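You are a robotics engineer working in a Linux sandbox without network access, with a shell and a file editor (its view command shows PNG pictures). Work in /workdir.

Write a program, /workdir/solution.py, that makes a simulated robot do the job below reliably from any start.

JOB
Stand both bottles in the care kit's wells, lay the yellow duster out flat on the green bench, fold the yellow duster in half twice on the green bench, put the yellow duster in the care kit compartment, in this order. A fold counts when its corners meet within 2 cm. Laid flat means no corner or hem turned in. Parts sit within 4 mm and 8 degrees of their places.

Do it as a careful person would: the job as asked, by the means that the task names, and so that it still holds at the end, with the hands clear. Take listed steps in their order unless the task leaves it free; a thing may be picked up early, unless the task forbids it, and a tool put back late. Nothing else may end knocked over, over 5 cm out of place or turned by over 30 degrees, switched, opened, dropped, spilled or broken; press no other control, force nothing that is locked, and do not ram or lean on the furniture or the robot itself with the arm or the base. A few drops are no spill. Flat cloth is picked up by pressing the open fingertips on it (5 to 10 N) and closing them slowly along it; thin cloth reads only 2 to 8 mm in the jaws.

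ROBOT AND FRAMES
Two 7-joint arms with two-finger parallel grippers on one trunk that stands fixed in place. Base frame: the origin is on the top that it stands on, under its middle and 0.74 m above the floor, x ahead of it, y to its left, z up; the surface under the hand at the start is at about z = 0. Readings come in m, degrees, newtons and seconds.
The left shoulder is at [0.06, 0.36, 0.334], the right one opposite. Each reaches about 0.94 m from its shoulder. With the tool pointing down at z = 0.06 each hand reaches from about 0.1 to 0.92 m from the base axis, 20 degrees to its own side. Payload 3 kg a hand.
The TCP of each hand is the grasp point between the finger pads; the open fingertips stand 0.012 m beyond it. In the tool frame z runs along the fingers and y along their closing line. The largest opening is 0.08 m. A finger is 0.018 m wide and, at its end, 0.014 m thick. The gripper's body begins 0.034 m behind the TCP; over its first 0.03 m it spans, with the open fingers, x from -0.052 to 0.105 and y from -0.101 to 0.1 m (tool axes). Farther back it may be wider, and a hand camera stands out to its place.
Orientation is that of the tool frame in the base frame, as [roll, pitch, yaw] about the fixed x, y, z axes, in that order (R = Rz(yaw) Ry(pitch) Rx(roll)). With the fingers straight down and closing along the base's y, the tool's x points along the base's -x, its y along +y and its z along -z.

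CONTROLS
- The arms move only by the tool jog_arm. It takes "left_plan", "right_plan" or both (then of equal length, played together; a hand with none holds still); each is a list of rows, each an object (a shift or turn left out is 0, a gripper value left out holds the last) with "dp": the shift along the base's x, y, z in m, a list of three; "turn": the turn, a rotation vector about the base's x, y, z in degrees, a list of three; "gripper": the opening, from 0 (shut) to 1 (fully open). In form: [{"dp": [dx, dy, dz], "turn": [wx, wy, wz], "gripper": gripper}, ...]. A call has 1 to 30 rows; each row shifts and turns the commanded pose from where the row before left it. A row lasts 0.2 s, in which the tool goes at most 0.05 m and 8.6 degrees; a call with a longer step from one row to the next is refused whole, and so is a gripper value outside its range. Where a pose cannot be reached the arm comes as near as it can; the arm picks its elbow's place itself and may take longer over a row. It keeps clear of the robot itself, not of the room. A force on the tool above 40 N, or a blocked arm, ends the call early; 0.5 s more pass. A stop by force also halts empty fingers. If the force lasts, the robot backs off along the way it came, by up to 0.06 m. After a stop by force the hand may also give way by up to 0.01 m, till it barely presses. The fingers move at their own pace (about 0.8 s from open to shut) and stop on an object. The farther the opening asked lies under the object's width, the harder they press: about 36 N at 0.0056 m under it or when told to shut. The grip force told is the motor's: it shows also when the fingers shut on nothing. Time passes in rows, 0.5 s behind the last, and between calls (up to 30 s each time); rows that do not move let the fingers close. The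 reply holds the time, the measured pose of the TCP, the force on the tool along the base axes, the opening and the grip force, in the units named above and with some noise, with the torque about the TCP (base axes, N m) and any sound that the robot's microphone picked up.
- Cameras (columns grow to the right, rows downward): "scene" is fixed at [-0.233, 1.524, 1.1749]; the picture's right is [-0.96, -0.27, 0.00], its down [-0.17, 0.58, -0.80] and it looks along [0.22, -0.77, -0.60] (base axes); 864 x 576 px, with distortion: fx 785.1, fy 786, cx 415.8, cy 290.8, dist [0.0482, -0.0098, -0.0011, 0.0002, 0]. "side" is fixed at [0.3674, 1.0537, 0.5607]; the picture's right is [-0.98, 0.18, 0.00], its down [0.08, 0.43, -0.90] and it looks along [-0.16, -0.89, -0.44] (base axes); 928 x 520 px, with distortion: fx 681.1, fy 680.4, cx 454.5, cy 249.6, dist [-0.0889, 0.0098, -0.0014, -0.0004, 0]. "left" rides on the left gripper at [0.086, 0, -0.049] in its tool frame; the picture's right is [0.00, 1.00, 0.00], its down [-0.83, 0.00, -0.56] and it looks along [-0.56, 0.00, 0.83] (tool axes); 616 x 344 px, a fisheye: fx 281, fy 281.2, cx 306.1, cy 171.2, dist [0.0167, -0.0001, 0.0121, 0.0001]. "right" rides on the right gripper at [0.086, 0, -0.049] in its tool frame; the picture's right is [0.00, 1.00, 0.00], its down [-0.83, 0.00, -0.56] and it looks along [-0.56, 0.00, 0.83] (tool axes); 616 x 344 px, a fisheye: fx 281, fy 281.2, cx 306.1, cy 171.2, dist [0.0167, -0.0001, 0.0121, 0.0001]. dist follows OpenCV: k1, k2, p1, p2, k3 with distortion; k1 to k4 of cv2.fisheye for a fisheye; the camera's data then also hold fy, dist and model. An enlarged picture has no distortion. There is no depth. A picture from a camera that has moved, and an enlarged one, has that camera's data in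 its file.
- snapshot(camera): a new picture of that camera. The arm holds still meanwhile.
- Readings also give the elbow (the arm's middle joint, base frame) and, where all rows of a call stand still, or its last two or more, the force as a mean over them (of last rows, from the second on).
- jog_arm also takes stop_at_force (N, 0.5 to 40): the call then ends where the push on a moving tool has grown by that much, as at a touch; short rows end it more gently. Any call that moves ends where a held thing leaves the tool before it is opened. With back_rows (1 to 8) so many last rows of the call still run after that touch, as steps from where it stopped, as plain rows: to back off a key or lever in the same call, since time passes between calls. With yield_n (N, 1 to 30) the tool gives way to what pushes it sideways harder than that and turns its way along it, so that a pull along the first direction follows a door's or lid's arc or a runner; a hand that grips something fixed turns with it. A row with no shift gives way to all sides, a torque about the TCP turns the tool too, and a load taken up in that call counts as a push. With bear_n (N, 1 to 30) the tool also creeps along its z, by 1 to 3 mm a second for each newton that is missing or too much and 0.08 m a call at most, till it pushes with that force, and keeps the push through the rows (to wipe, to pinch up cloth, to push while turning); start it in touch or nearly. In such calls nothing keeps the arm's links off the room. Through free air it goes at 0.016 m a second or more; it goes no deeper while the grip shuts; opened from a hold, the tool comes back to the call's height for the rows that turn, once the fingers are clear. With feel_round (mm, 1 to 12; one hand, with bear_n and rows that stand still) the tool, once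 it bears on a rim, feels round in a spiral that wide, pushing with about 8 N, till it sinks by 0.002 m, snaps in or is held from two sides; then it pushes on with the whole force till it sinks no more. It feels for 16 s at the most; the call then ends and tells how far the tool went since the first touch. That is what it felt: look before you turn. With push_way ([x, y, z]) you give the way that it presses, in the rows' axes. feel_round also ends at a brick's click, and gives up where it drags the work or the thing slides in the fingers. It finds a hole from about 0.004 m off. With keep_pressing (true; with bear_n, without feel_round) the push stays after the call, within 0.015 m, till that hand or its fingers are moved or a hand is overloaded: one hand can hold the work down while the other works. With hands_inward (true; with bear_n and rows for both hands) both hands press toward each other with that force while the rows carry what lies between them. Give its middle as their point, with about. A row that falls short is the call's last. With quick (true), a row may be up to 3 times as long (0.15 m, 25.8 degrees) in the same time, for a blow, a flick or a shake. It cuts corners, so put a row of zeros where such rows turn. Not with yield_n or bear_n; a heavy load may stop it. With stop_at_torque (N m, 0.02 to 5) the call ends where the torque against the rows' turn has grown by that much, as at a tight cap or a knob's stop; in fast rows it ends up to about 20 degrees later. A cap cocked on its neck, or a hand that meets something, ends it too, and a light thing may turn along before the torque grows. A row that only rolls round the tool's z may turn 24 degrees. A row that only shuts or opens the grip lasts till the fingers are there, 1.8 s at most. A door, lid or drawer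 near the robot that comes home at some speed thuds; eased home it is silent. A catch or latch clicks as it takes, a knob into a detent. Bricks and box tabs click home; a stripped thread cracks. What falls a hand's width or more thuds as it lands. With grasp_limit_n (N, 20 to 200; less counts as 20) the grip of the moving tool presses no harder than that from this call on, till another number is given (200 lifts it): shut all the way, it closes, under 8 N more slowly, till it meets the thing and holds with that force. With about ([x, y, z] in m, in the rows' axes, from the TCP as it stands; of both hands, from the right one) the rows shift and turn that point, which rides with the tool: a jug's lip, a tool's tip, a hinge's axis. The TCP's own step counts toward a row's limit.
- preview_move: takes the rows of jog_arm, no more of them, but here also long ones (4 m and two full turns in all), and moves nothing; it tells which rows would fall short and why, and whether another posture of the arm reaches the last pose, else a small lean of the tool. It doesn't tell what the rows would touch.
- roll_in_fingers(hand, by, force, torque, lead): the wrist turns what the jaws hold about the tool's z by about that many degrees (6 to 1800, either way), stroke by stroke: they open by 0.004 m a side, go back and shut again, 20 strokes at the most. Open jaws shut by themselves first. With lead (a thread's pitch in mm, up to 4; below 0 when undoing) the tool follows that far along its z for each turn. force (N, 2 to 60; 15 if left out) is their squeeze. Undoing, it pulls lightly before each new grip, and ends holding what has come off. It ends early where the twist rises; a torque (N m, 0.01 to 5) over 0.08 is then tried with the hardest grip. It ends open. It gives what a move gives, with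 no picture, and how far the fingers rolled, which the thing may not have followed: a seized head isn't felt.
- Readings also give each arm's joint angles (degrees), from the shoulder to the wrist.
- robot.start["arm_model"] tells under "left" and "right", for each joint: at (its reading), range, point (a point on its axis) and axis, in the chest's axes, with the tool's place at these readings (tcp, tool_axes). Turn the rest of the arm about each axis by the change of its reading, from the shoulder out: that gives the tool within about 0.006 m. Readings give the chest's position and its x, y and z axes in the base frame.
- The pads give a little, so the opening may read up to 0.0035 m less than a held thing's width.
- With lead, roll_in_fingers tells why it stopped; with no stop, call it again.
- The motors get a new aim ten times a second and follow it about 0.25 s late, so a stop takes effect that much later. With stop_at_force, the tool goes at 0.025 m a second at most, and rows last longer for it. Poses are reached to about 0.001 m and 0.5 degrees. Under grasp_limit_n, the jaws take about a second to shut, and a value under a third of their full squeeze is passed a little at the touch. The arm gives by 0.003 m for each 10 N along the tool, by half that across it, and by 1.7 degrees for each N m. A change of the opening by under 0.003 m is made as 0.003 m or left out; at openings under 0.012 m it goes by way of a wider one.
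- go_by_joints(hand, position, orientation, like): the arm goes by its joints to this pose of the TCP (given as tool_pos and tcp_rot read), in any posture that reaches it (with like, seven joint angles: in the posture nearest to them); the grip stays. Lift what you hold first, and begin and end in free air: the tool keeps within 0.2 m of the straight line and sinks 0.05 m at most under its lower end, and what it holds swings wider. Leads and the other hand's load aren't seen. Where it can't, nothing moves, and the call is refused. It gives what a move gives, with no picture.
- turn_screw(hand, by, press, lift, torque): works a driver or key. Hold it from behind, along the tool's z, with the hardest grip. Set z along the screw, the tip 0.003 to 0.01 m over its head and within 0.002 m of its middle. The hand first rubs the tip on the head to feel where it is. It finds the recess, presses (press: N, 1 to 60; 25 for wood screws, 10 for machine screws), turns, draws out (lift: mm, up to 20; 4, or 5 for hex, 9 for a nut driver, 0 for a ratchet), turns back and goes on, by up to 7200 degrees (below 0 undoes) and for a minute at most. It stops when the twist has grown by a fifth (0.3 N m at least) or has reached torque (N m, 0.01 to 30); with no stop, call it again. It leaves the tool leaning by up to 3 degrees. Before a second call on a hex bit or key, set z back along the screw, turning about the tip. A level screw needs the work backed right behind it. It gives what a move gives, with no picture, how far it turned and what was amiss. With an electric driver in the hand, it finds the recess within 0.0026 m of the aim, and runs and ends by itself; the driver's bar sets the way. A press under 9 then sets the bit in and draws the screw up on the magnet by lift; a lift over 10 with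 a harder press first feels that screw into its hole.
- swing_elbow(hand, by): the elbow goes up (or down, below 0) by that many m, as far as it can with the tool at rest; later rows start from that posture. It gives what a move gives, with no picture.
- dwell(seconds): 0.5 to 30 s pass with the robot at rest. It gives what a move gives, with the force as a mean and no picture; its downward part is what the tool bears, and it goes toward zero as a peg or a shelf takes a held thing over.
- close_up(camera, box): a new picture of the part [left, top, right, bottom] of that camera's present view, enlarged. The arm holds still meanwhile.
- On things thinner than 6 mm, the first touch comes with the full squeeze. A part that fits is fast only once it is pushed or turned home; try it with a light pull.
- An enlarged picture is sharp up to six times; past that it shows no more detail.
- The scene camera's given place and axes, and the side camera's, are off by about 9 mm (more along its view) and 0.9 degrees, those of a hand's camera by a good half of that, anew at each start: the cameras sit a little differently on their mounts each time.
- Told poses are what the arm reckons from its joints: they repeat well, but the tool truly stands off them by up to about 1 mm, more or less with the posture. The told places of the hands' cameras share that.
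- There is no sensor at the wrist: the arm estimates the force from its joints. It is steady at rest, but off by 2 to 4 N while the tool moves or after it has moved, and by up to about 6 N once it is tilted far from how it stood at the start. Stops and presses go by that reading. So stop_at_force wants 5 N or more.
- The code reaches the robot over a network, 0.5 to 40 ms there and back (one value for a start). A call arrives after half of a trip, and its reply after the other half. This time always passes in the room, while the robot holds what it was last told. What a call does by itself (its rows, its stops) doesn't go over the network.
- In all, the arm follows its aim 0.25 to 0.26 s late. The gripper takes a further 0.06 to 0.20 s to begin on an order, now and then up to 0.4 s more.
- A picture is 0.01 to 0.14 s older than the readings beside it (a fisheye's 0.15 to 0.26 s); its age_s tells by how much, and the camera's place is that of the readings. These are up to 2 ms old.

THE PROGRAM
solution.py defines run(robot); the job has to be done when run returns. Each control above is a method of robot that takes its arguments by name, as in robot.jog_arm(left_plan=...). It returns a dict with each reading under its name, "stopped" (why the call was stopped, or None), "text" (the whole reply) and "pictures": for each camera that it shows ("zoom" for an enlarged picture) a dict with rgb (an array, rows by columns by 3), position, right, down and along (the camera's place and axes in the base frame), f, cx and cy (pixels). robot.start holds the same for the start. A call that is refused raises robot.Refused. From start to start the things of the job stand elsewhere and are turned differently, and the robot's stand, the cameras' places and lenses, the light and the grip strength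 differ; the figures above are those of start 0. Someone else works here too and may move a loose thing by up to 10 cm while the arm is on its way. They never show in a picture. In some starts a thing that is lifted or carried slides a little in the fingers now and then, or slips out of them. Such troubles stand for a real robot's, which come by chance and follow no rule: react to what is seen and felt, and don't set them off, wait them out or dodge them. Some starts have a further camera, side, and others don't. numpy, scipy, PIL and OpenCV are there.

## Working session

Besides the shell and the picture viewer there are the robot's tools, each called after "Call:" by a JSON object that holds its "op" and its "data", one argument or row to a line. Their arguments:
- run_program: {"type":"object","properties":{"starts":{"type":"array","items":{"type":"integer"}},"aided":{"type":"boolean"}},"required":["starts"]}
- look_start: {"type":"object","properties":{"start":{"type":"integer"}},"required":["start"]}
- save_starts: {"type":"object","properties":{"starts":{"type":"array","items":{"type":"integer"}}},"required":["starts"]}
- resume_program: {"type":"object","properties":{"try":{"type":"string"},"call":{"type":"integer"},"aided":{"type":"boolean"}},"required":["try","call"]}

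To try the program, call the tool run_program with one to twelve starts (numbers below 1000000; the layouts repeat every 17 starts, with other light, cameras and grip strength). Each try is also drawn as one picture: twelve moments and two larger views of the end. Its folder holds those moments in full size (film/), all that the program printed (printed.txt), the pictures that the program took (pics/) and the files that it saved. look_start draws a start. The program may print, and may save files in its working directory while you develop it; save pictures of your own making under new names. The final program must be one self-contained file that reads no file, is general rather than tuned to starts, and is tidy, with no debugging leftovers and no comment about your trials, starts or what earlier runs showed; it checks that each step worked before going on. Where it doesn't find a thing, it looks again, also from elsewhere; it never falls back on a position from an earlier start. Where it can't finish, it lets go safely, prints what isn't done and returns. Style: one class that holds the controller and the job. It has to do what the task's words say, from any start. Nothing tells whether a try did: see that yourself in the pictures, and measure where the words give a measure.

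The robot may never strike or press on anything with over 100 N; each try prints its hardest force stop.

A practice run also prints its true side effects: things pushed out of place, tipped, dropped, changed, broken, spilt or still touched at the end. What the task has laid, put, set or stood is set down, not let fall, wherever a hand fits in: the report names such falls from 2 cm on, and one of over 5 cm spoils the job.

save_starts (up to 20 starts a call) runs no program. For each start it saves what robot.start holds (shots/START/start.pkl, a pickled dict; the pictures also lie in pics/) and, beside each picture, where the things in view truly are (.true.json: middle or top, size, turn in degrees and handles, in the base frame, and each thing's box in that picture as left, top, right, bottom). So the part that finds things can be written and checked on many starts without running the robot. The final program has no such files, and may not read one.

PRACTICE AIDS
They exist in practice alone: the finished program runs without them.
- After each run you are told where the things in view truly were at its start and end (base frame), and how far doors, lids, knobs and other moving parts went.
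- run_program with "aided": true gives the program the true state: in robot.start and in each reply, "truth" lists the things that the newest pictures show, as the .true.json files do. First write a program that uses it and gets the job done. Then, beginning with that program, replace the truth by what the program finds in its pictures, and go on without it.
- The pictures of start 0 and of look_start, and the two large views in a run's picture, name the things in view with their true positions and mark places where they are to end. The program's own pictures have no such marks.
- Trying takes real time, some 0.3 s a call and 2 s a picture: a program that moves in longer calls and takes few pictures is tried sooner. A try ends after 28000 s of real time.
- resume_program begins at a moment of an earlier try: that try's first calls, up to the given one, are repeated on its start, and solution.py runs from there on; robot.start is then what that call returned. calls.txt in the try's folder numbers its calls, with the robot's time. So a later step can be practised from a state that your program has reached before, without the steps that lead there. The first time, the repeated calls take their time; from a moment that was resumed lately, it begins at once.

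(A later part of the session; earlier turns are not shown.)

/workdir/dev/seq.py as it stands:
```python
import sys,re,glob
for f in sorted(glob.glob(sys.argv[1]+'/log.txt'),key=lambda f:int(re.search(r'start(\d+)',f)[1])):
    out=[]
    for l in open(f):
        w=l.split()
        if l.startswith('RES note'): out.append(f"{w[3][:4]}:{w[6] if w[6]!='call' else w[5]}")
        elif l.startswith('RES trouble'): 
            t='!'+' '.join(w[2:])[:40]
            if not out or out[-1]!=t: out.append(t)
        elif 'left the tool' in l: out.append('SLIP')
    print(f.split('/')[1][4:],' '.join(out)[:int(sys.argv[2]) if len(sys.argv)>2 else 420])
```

Call:
{"op": "run_program", "data": {
  "starts": [0,1,2,3,4,7,8,9,10,11,14,15],
  "aided": true
}}

```text
start 0: the program ran to its end; ended at 811 s after 425 calls; force stops 4, the hardest at 40 N; side effects: none; picture: runs/068_start0/film.png
truly, at the start (base frame, m): wooden care kit middle [0.361, -0.444, 0.015], turned 8.0 degrees; white polish bottle middle [0.601, -0.467, 0.057], turned -153.0 degrees; yellow oil bottle middle [0.651, -0.308, 0.049], turned -116.0 degrees; yellow duster middle [0.328, 0.271, 0.024], its own corners [[0.287, 0.256, 0.001], [0.364, 0.195, 0.001], [0.307, 0.247, 0.004], [0.271, 0.355, 0.001]], 15% lying open; green bench top [0.338, -0.09, 0.0], turned 90.0 degrees; care kit compartment top [0.33, -0.448, 0.005], turned 8.0 degrees; small enamel tin middle [0.675, 0.3, 0.036], turned -120.0 degrees; hand brush middle [0.67, -0.11, 0.039], turned -86.0 degrees; wood stain tin middle [0.66, 0.41, 0.059], turned -80.0 degrees
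truly, at the end (base frame, m): wooden care kit middle [0.362, -0.444, 0.015], turned 8.0 degrees; white polish bottle middle [0.454, -0.383, 0.062], turned -153.0 degrees; yellow oil bottle middle [0.262, -0.419, 0.02], turned 170.0 degrees; yellow duster middle [0.259, 0.019, 0.001], its own corners [[0.409, 0.185, 0.002], [0.42, -0.128, 0.008], [0.104, -0.145, 0.001], [0.125, 0.166, 0.001]], 97% lying open; green bench top [0.338, -0.09, 0.0], turned 90.0 degrees; care kit compartment top [0.33, -0.448, 0.005], turned 8.0 degrees; wood stain tin middle [0.66, 0.41, 0.059], turned -80.0 degrees; small enamel tin middle [0.675, 0.3, 0.036], turned -120.0 degrees; hand brush middle [0.67, -0.11, 0.039], turned -86.0 degrees

start 1: the program ran to its end; ended at 671 s after 330 calls; force stops 2, the hardest at 40 N; side effects: none; picture: runs/068_start1/film.png
truly, at the start (base frame, m): wooden care kit middle [0.456, -0.476, 0.015], turned 3.0 degrees; white polish bottle middle [0.46, -0.298, 0.057], turned -137.0 degrees; yellow oil bottle middle [0.542, -0.187, 0.049], turned -143.0 degrees; yellow duster middle [0.311, 0.356, 0.019], its own corners [[0.286, 0.375, 0.001], [0.286, 0.273, 0.001], [0.266, 0.365, 0.001], [0.304, 0.461, 0.001]], 18% lying open; green bench top [0.288, -0.04, 0.0], turned 90.0 degrees; care kit compartment top [0.424, -0.477, 0.005], turned 3.0 degrees; hand brush middle [0.62, -0.06, 0.039], turned -86.0 degrees; small enamel tin middle [0.625, 0.35, 0.036], turned -120.0 degrees; wood stain tin middle [0.61, 0.46, 0.059], turned -80.0 degrees
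truly, at the end (base frame, m): wooden care kit middle [0.456, -0.476, 0.015], turned 3.0 degrees; white polish bottle middle [0.554, -0.423, 0.062], turned -136.0 degrees; yellow oil bottle middle [0.557, -0.519, 0.054], turned -143.0 degrees; yellow duster middle [0.407, 0.004, 0.01], its own corners [[0.414, -0.064, 0.035], [0.465, -0.02, 0.001], [0.387, 0.206, 0.001], [0.442, -0.025, 0.002]], 29% lying open; green bench top [0.288, -0.04, 0.0], turned 90.0 degrees; care kit compartment top [0.424, -0.477, 0.005], turned 3.0 degrees; wood stain tin middle [0.61, 0.46, 0.059], turned -80.0 degrees; small enamel tin middle [0.625, 0.35, 0.036], turned -120.0 degrees; hand brush middle [0.62, -0.06, 0.039], turned -86.0 degrees

start 2: the program ran to its end; ended at 776 s after 422 calls; force stops 2, the hardest at 40 N; side effects: none; picture: runs/068_start2/film.png
truly, at the start (base frame, m): wooden care kit middle [0.326, -0.388, 0.015], turned 113.0 degrees; white polish bottle middle [0.528, -0.301, 0.057], turned -106.0 degrees; yellow oil bottle middle [0.499, -0.166, 0.049], turned -116.0 degrees; yellow duster middle [0.368, 0.409, 0.023], its own corners [[0.315, 0.41, 0.003], [0.338, 0.305, 0.001], [0.35, 0.443, 0.028], [0.392, 0.513, 0.02]], 18% lying open; green bench top [0.337, 0.01, 0.0], turned 90.0 degrees; care kit compartment top [0.338, -0.418, 0.005], turned 113.0 degrees; small enamel tin middle [0.675, 0.4, 0.036], turned -120.0 degrees; wood stain tin middle [0.66, 0.51, 0.059], turned -80.0 degrees; hand brush middle [0.67, -0.01, 0.039], turned -86.0 degrees
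truly, at the end (base frame, m): wooden care kit middle [0.326, -0.388, 0.015], turned 113.0 degrees; white polish bottle middle [0.243, -0.315, 0.062], turned -146.0 degrees; yellow oil bottle middle [0.332, -0.278, 0.054], turned -101.0 degrees; yellow duster middle [0.407, 0.018, 0.001], its own corners [[0.532, -0.142, 0.001], [0.248, -0.138, 0.001], [0.252, 0.177, 0.001], [0.554, 0.158, 0.001]], 97% lying open; green bench top [0.337, 0.01, 0.0], turned 90.0 degrees; care kit compartment top [0.338, -0.418, 0.005], turned 113.0 degrees; small enamel tin middle [0.675, 0.4, 0.036], turned -120.0 degrees; wood stain tin middle [0.66, 0.51, 0.059], turned -80.0 degrees; hand brush middle [0.67, -0.01, 0.039], turned -87.0 degrees

start 3: the program ran to its end; ended at 756 s after 434 calls; force stops 6, the hardest at 40 N; side effects: none; picture: runs/068_start3/film.png
truly, at the start (base frame, m): wooden care kit middle [0.281, -0.355, 0.015], turned -6.0 degrees; white polish bottle middle [0.605, -0.42, 0.057], turned -164.0 degrees; yellow oil bottle middle [0.355, -0.187, 0.049], turned -78.0 degrees; yellow duster middle [0.335, 0.238, 0.024], its own corners [[0.282, 0.247, 0.001], [0.31, 0.166, 0.001], [0.289, 0.232, 0.035], [0.322, 0.34, 0.001]], 16% lying open; green bench top [0.338, -0.09, 0.0], turned 90.0 degrees; care kit compartment top [0.249, -0.351, 0.005], turned -6.0 degrees; hand brush middle [0.67, -0.11, 0.039], turned -86.0 degrees; small enamel tin middle [0.675, 0.3, 0.036], turned -120.0 degrees; wood stain tin middle [0.66, 0.41, 0.059], turned -80.0 degrees
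truly, at the end (base frame, m): wooden care kit middle [0.282, -0.356, 0.015], turned -6.0 degrees; white polish bottle middle [0.385, -0.319, 0.062], turned 136.0 degrees; yellow oil bottle middle [0.377, -0.415, 0.054], turned -77.0 degrees; yellow duster middle [0.397, 0.042, 0.001], its own corners [[0.501, 0.191, 0.001], [0.549, -0.114, 0.001], [0.232, -0.111, 0.001], [0.248, 0.204, 0.001]], 95% lying open; green bench top [0.338, -0.09, 0.0], turned 90.0 degrees; care kit compartment top [0.25, -0.352, 0.005], turned -6.0 degrees; wood stain tin middle [0.66, 0.41, 0.059], turned -80.0 degrees; small enamel tin middle [0.675, 0.3, 0.036], turned -120.0 degrees; hand brush middle [0.67, -0.11, 0.039], turned -86.0 degrees

start 4: the program ran to its end; ended at 743 s after 377 calls; force stops 0; side effects: none; picture: runs/068_start4/film.png
truly, at the start (base frame, m): wooden care kit middle [0.275, -0.436, 0.015], turned 83.0 degrees; white polish bottle middle [0.466, -0.336, 0.057], turned 36.0 degrees; yellow oil bottle middle [0.59, -0.296, 0.049], turned 164.0 degrees; yellow duster middle [0.403, 0.187, 0.025], its own corners [[0.355, 0.204, 0.003], [0.372, 0.127, 0.001], [0.359, 0.203, 0.041], [0.405, 0.287, 0.004]], 17% lying open; green bench top [0.338, -0.09, 0.0], turned 90.0 degrees; care kit compartment top [0.272, -0.468, 0.005], turned 83.0 degrees; small enamel tin middle [0.675, 0.3, 0.036], turned -120.0 degrees; hand brush middle [0.67, -0.11, 0.039], turned -86.0 degrees; wood stain tin middle [0.66, 0.41, 0.059], turned -80.0 degrees
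truly, at the end (base frame, m): wooden care kit middle [0.275, -0.436, 0.015], turned 83.0 degrees; white polish bottle middle [0.239, -0.332, 0.062], turned 46.0 degrees; yellow oil bottle middle [0.334, -0.342, 0.054], turned -166.0 degrees; yellow duster middle [0.274, 0.004, 0.005], its own corners [[0.169, -0.051, 0.001], [0.171, -0.057, 0.001], [0.16, -0.039, 0.001], [0.385, 0.018, 0.001]], 28% lying open; green bench top [0.338, -0.09, 0.0], turned 90.0 degrees; care kit compartment top [0.271, -0.468, 0.005], turned 83.0 degrees; wood stain tin middle [0.66, 0.41, 0.059], turned -80.0 degrees; small enamel tin middle [0.675, 0.3, 0.036], turned -120.0 degrees; hand brush middle [0.67, -0.11, 0.039], turned -86.0 degrees

start 7: the program ran to its end; ended at 709 s after 361 calls; force stops 0; side effects: none; picture: runs/068_start7/film.png
truly, at the start (base frame, m): wooden care kit middle [0.307, -0.325, 0.015], turned -65.0 degrees; white polish bottle middle [0.577, -0.214, 0.057], turned -163.0 degrees; yellow oil bottle middle [0.573, -0.353, 0.049], turned 171.0 degrees; yellow duster middle [0.334, 0.277, 0.019], its own corners [[0.307, 0.281, 0.001], [0.352, 0.203, 0.001], [0.302, 0.258, 0.003], [0.289, 0.374, 0.008]], 16% lying open; green bench top [0.338, 0.01, 0.0], turned 90.0 degrees; care kit compartment top [0.294, -0.296, 0.005], turned -65.0 degrees; hand brush middle [0.67, -0.01, 0.039], turned -86.0 degrees; small enamel tin middle [0.675, 0.4, 0.036], turned -120.0 degrees; wood stain tin middle [0.66, 0.51, 0.059], turned -80.0 degrees
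truly, at the end (base frame, m): wooden care kit middle [0.307, -0.325, 0.015], turned -66.0 degrees; white polish bottle middle [0.391, -0.397, 0.062], turned -163.0 degrees; yellow oil bottle middle [0.305, -0.435, 0.054], turned 133.0 degrees; yellow duster middle [0.391, 0.077, 0.008], its own corners [[0.397, -0.062, 0.011], [0.426, 0.143, 0.017], [0.47, 0.238, 0.001], [0.308, 0.119, 0.001]], 34% lying open; green bench top [0.338, 0.01, 0.0], turned 90.0 degrees; care kit compartment top [0.294, -0.296, 0.005], turned -66.0 degrees; small enamel tin middle [0.675, 0.4, 0.036], turned -120.0 degrees; wood stain tin middle [0.66, 0.51, 0.059], turned -80.0 degrees; hand brush middle [0.67, -0.01, 0.039], turned -86.0 degrees

start 8: the program ran to its end; ended at 885 s after 482 calls; force stops 7, the hardest at 40 N; side effects: none; picture: runs/068_start8/film.png
truly, at the start (base frame, m): wooden care kit middle [0.303, -0.425, 0.015], turned 30.0 degrees; white polish bottle middle [0.646, -0.447, 0.057], turned -132.0 degrees; yellow oil bottle middle [0.576, -0.248, 0.049], turned 68.0 degrees; yellow duster middle [0.407, 0.247, 0.021], its own corners [[0.348, 0.268, 0.004], [0.374, 0.178, 0.001], [0.377, 0.252, 0.054], [0.409, 0.375, 0.013]], 18% lying open; green bench top [0.338, -0.09, 0.0], turned 90.0 degrees; care kit compartment top [0.275, -0.441, 0.005], turned 30.0 degrees; hand brush middle [0.67, -0.11, 0.039], turned -86.0 degrees; small enamel tin middle [0.675, 0.3, 0.036], turned -120.0 degrees
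truly, at the end (base frame, m): wooden care kit middle [0.301, -0.425, 0.015], turned 30.0 degrees; white polish bottle middle [0.364, -0.333, 0.062], turned 17.0 degrees; yellow oil bottle middle [0.412, -0.416, 0.054], turned 68.0 degrees; yellow duster middle [0.215, -0.226, 0.003], its own corners [[0.213, -0.328, 0.001], [0.211, -0.331, 0.008], [0.203, -0.334, 0.004], [0.216, -0.334, 0.004]], 27% lying open; green bench top [0.338, -0.09, 0.0], turned 90.0 degrees; care kit compartment top [0.273, -0.441, 0.005], turned 30.0 degrees; wood stain tin middle [0.66, 0.41, 0.059], turned -80.0 degrees; small enamel tin middle [0.675, 0.3, 0.036], turned -120.0 degrees; hand brush middle [0.67, -0.11, 0.039], turned -86.0 degrees
beginning anew: the folded duster cannot be slid to the kit

start 9: the program ran to its end; ended at 749 s after 414 calls; force stops 3, the hardest at 40 N; side effects: none; picture: runs/068_start9/film.png
truly, at the start (base frame, m): wooden care kit middle [0.295, -0.39, 0.015], turned -106.0 degrees; white polish bottle middle [0.41, -0.125, 0.057], turned 71.0 degrees; yellow oil bottle middle [0.55, -0.256, 0.049], turned 116.0 degrees; yellow duster middle [0.292, 0.353, 0.021], its own corners [[0.257, 0.333, 0.001], [0.293, 0.251, 0.001], [0.253, 0.311, 0.001], [0.323, 0.461, 0.001]], 18% lying open; green bench top [0.338, 0.01, 0.0], turned 90.0 degrees; care kit compartment top [0.304, -0.359, 0.005], turned -106.0 degrees; small enamel tin middle [0.675, 0.4, 0.036], turned -120.0 degrees; wood stain tin middle [0.66, 0.51, 0.059], turned -80.0 degrees; hand brush middle [0.67, -0.01, 0.039], turned -86.0 degrees
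truly, at the end (base frame, m): wooden care kit middle [0.295, -0.39, 0.015], turned -106.0 degrees; white polish bottle middle [0.314, -0.5, 0.062], turned 71.0 degrees; yellow oil bottle middle [0.221, -0.473, 0.054], turned 66.0 degrees; yellow duster middle [0.425, 0.072, 0.01], its own corners [[0.333, 0.145, 0.004], [0.453, 0.243, 0.008], [0.396, 0.155, 0.002], [0.404, -0.08, 0.009]], 38% lying open; green bench top [0.338, 0.01, 0.0], turned 90.0 degrees; care kit compartment top [0.304, -0.359, 0.005], turned -106.0 degrees; small enamel tin middle [0.675, 0.4, 0.036], turned -120.0 degrees; wood stain tin middle [0.66, 0.51, 0.059], turned -80.0 degrees; hand brush middle [0.67, -0.01, 0.039], turned -86.0 degrees

start 10: the program ran to its end; ended at 834 s after 434 calls; force stops 4, the hardest at 40 N; side effects: none; picture: runs/068_start10/film.png
truly, at the start (base frame, m): wooden care kit middle [0.299, -0.427, 0.015], turned -75.0 degrees; white polish bottle middle [0.504, -0.403, 0.057], turned -179.0 degrees; yellow oil bottle middle [0.506, -0.312, 0.049], turned -148.0 degrees; yellow duster middle [0.4, 0.224, 0.022], its own corners [[0.344, 0.224, 0.001], [0.368, 0.142, 0.001], [0.357, 0.199, 0.032], [0.413, 0.356, 0.004]], 18% lying open; green bench top [0.338, -0.09, 0.0], turned 90.0 degrees; care kit compartment top [0.29, -0.396, 0.005], turned -75.0 degrees; small enamel tin middle [0.675, 0.3, 0.036], turned -120.0 degrees; hand brush middle [0.67, -0.11, 0.039], turned -86.0 degrees; wood stain tin middle [0.66, 0.41, 0.059], turned -80.0 degrees
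truly, at the end (base frame, m): wooden care kit middle [0.298, -0.427, 0.015], turned -75.0 degrees; white polish bottle middle [0.37, -0.511, 0.062], turned -179.0 degrees; yellow oil bottle middle [0.277, -0.536, 0.054], turned -158.0 degrees; yellow duster middle [0.27, -0.002, 0.006], its own corners [[0.171, -0.066, 0.001], [0.351, 0.014, 0.03], [0.187, -0.081, 0.001], [0.193, -0.087, 0.007]], 26% lying open; green bench top [0.338, -0.09, 0.0], turned 90.0 degrees; care kit compartment top [0.29, -0.396, 0.005], turned -75.0 degrees; wood stain tin middle [0.66, 0.41, 0.059], turned -80.0 degrees; small enamel tin middle [0.675, 0.3, 0.036], turned -120.0 degrees; hand brush middle [0.67, -0.11, 0.039], turned -86.0 degrees

start 11: the program ran to its end; ended at 725 s after 366 calls; force stops 6, the hardest at 40 N; side effects: none; picture: runs/068_start11/film.png
truly, at the start (base frame, m): wooden care kit middle [0.335, -0.44, 0.015], turned 150.0 degrees; white polish bottle middle [0.419, -0.225, 0.057], turned -113.0 degrees; yellow oil bottle middle [0.553, -0.401, 0.049], turned 34.0 degrees; yellow duster middle [0.374, 0.257, 0.019], its own corners [[0.324, 0.234, 0.001], [0.4, 0.189, 0.001], [0.341, 0.219, 0.003], [0.35, 0.347, 0.001]], 17% lying open; green bench top [0.288, -0.04, 0.0], turned 90.0 degrees; care kit compartment top [0.363, -0.456, 0.005], turned 150.0 degrees; hand brush middle [0.62, -0.06, 0.039], turned -86.0 degrees; small enamel tin middle [0.625, 0.35, 0.036], turned -120.0 degrees; wood stain tin middle [0.61, 0.46, 0.059], turned -80.0 degrees
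truly, at the end (base frame, m): wooden care kit middle [0.335, -0.44, 0.015], turned 150.0 degrees; white polish bottle middle [0.224, -0.431, 0.062], turned -143.0 degrees; yellow oil bottle middle [0.274, -0.347, 0.054], turned -13.0 degrees; yellow duster middle [0.296, -0.031, 0.001], its own corners [[0.45, -0.155, 0.001], [0.45, 0.124, 0.006], [0.137, 0.119, 0.001], [0.185, -0.155, 0.001]], 93% lying open; green bench top [0.288, -0.04, 0.0], turned 90.0 degrees; care kit compartment top [0.362, -0.456, 0.005], turned 150.0 degrees; wood stain tin middle [0.61, 0.46, 0.059], turned -80.0 degrees; small enamel tin middle [0.625, 0.35, 0.036], turned -120.0 degrees; hand brush middle [0.62, -0.06, 0.039], turned -86.0 degrees

start 14: the program ran to its end; ended at 749 s after 372 calls; force stops 0; side effects: none; picture: runs/068_start14/film.png
truly, at the start (base frame, m): wooden care kit middle [0.315, -0.371, 0.015], turned 115.0 degrees; white polish bottle middle [0.415, -0.06, 0.057], turned 42.0 degrees; yellow oil bottle middle [0.618, -0.33, 0.049], turned -114.0 degrees; yellow duster middle [0.42, 0.364, 0.02], its own corners [[0.37, 0.372, 0.001], [0.397, 0.276, 0.001], [0.383, 0.342, 0.005], [0.456, 0.484, 0.003]], 19% lying open; green bench top [0.338, 0.01, 0.0], turned 90.0 degrees; care kit compartment top [0.328, -0.4, 0.005], turned 115.0 degrees; hand brush middle [0.67, -0.01, 0.039], turned -86.0 degrees; small enamel tin middle [0.675, 0.4, 0.036], turned -120.0 degrees; wood stain tin middle [0.66, 0.51, 0.059], turned -80.0 degrees
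truly, at the end (base frame, m): wooden care kit middle [0.315, -0.371, 0.015], turned 115.0 degrees; white polish bottle middle [0.229, -0.3, 0.062], turned 43.0 degrees; yellow oil bottle middle [0.316, -0.26, 0.054], turned -144.0 degrees; yellow duster middle [0.306, 0.02, 0.003], its own corners [[0.222, 0.067, 0.003], [0.235, 0.09, 0.003], [0.223, 0.101, 0.001], [0.229, 0.07, 0.003]], 28% lying open; green bench top [0.338, 0.01, 0.0], turned 90.0 degrees; care kit compartment top [0.328, -0.4, 0.005], turned 115.0 degrees; small enamel tin middle [0.675, 0.4, 0.036], turned -120.0 degrees; wood stain tin middle [0.66, 0.51, 0.059], turned -80.0 degrees; hand brush middle [0.67, -0.01, 0.039], turned -86.0 degrees

start 15: the program ran to its end; ended at 951 s after 509 calls; force stops 13, the hardest at 40 N; side effects: none; picture: runs/068_start15/film.png
truly, at the start (base frame, m): wooden care kit middle [0.435, -0.181, 0.015], turned -95.0 degrees; white polish bottle middle [0.501, -0.388, 0.057], turned -178.0 degrees; yellow oil bottle middle [0.265, -0.373, 0.049], turned -103.0 degrees; yellow duster middle [0.431, 0.346, 0.022], its own corners [[0.403, 0.313, 0.001], [0.473, 0.254, 0.001], [0.405, 0.3, 0.001], [0.42, 0.479, 0.001]], 19% lying open; green bench top [0.337, 0.01, 0.0], turned 90.0 degrees; care kit compartment top [0.437, -0.149, 0.005], turned -95.0 degrees; small enamel tin middle [0.675, 0.4, 0.036], turned -120.0 degrees; hand brush middle [0.67, -0.01, 0.039], turned -86.0 degrees; wood stain tin middle [0.66, 0.51, 0.059], turned -80.0 degrees
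truly, at the end (base frame, m): wooden care kit middle [0.435, -0.181, 0.015], turned -95.0 degrees; white polish bottle middle [0.473, -0.284, 0.062], turned -178.0 degrees; yellow oil bottle middle [0.38, -0.277, 0.054], turned -103.0 degrees; yellow duster middle [0.274, 0.101, 0.003], its own corners [[0.223, 0.02, 0.001], [0.227, 0.016, 0.002], [0.2, 0.01, 0.001], [0.209, 0.011, 0.006]], 28% lying open; green bench top [0.337, 0.01, 0.0], turned 90.0 degrees; care kit compartment top [0.438, -0.149, 0.005], turned -95.0 degrees; small enamel tin middle [0.675, 0.4, 0.036], turned -120.0 degrees; wood stain tin middle [0.66, 0.51, 0.059], turned -80.0 degrees; hand brush middle [0.67, -0.01, 0.039], turned -86.0 degrees
```

```bash
cd /workdir; ls; wc -l src/* dev/*.py; python3 dev/seq.py 'runs/068_start*' 900
```

```text
dev
log.txt
pics
runs
shots
solution.py
src
src_v1
src_v2
src_v3
src_v4
src_v5
start0
tmp
    60 src/00_head.py
   211 src/10_math.py
   357 src/20_motion.py
   314 src/30_seeing.py
   116 src/40_bottles.py
    99 src/50_duster.py
   327 src/60_cloth.py
   105 src/70_fold.py
   116 src/80_stow.py
    20 src/90_job.py
    54 dev/base0.py
    68 dev/base1.py
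   100 dev/base2.py
   140 dev/base3.py
   103 dev/debug.py
    65 dev/e_all.py
    11 dev/e_all_resume.py
     8 dev/e_bottle.py
    17 dev/e_flat.py
    38 dev/e_fold.py
    50 dev/e_land.py
    91 dev/e_pinch.py
    10 dev/e_put.py
    22 dev/e_study.py
    43 dev/e_study_f2.py
    40 dev/e_study_land.py
    89 dev/e_study_put.py
    61 dev/e_study_turn.py
    11 dev/e_survey.py
    41 dev/e_tmp.py
    20 dev/fake.py
    10 dev/lg.py
    23 dev/mkstate.py
    22 dev/mont.py
    11 dev/seq.py
    18 dev/side.py
     1 dev/starts.py
    14 dev/state.py
    14 dev/state_ear.py
    14 dev/state_flap.py
    14 dev/state_flat.py
    14 dev/state_packet.py
    14 dev/state_strip.py
  2976 total
start0 !the yellow oil bottle is not to be seen  hang:0.15 hem:0.34 hang:0.57 tips:0.39 hem:0.49 wipe:0.81 flip:0.82 corn:0.78 wipe:0.94 flip:0.96 corn:0.76 iron:0.89 tug:0.89 iron:0.95 tug:0.95 corn:0.96 tug:0.94 tug:0.97
start1 hang:0.18 corn:0.33 corn:0.45 tug:0.94 fold:1.0 F1:0.49 corn:0.49 corn:0.55 fold:0.95 F1:0.52 corn:0.52 corn:0.49 hang:0.42 hang:0.27
start2 SLIP hang:0.18 hem:0.51 corn:0.61 wipe:0.85 tug:0.88 tug:0.91 corn:0.93 tug:0.91 tug:0.91 corn:0.93 tug:0.96 tug:0.95 corn:0.95 tug:0.93 corn:0.93 tug:0.94 corn:0.96 tug:0.96 tug:0.97
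start3 hang:0.16 corn:0.33 hem:0.4 corn:0.79 iron:1.0 fold:1.0 F1:0.5 corn:0.5 corn:0.56 tug:0.92 wipe:0.93 tug:0.94 corn:0.95 tug:0.88 iron:0.94 tug:0.94 corn:0.93 tug:0.95 tug:0.94
start4 hang:0.17 hang:0.22 hang:0.23 hang:0.21 tips:0.34 hem:0.39 hang:0.38 hang:0.29 corn:0.38 corn:0.53 tug:0.92 fold:1.0 F1:0.51 fold:0.51 F2:0.29 F2:0.29 F2:0.28 F2:0.29 F2:0.29 F2:0.29 F2:0.29 hang:0.29
start7 hang:0.16 hang:0.34 corn:0.38 hem:0.41 tug:0.88 wipe:0.98 flip:0.99 wipe:0.75 fram:0.76 wipe:0.85 flip:0.85 wipe:0.79 fram:0.79 wipe:0.86 flip:0.85 wipe:0.77 fram:0.77 corn:0.61 hang:0.72
start8 hang:0.18 corn:0.36 fram:0.74 corn:0.8 tug:0.88 wipe:0.92 wipe:0.92 tug:0.93 corn:0.92 wipe:0.92 flip:0.94 wipe:0.79 corn:0.79 wipe:0.95 flip:0.98 iron:0.85 corn:0.86 tug:0.96 fold:0.98 F1:0.5 fold:0.5 F2:0.26 F2:0.27 F2:0.27 slid:0.27 !the folded duster cannot be slid to the 
start9 hang:0.18 hem:0.42 hem:0.43 hang:0.43 hem:0.35 hem:0.61 iron:0.81 wipe:0.95 iron:0.95 fold:0.95 F1:0.53 fold:0.53 F2:0.26 F2:0.26 F2:0.26 F2:0.27 F2:0.26 F2:0.26 F2:0.26 hang:0.26 hang:0.21 hang:0.26
start10 hang:0.18 hang:0.29 hem:0.28 corn:0.35 hang:0.27 hem:0.32 corn:0.68 tug:0.84 tug:0.9 corn:0.91 tug:0.92 iron:1.0 fold:1.0 F1:0.51 fold:0.51 F2:0.29 F2:0.26 F2:0.28 F2:0.27 F2:0.27 F2:0.26 F2:0.26
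start11 hang:0.17 hang:0.29 hang:0.24 hang:0.28 hem:0.34 hang:0.39 tips:0.34 hem:0.32 fram:0.69 wipe:0.85 fram:0.9 wipe:0.89 flip:0.89 corn:0.73 corn:0.93 tug:0.9 tug:0.96 corn:0.96 wipe:0.9
start14 hang:0.19 tips:0.35 hem:0.5 wipe:0.74 wipe:0.77 flip:0.84 hang:0.29 hang:0.3 hem:0.28 tug:0.63 corn:0.68 fold:0.91 F1:0.56 fold:0.56 F2:0.28 F2:0.29 F2:0.29 F2:0.28 F2:0.28 F2:0.28 F2:0.28
start15 hang:0.19 hem:0.38 hang:0.37 hang:0.33 hang:0.33 hang:0.28 hem:0.3 hang:0.27 hem:0.32 hang:0.35 hang:0.31 hem:0.34 hem:0.65 corn:0.72 wipe:0.81 wipe:0.85 corn:0.92 fold:0.98 F1:0.53 fold:0.53 F2:0.25 F2:0.26 F2:0.28 F2:0.28 F2:0.28 F2:0.28 F2:0.28
```

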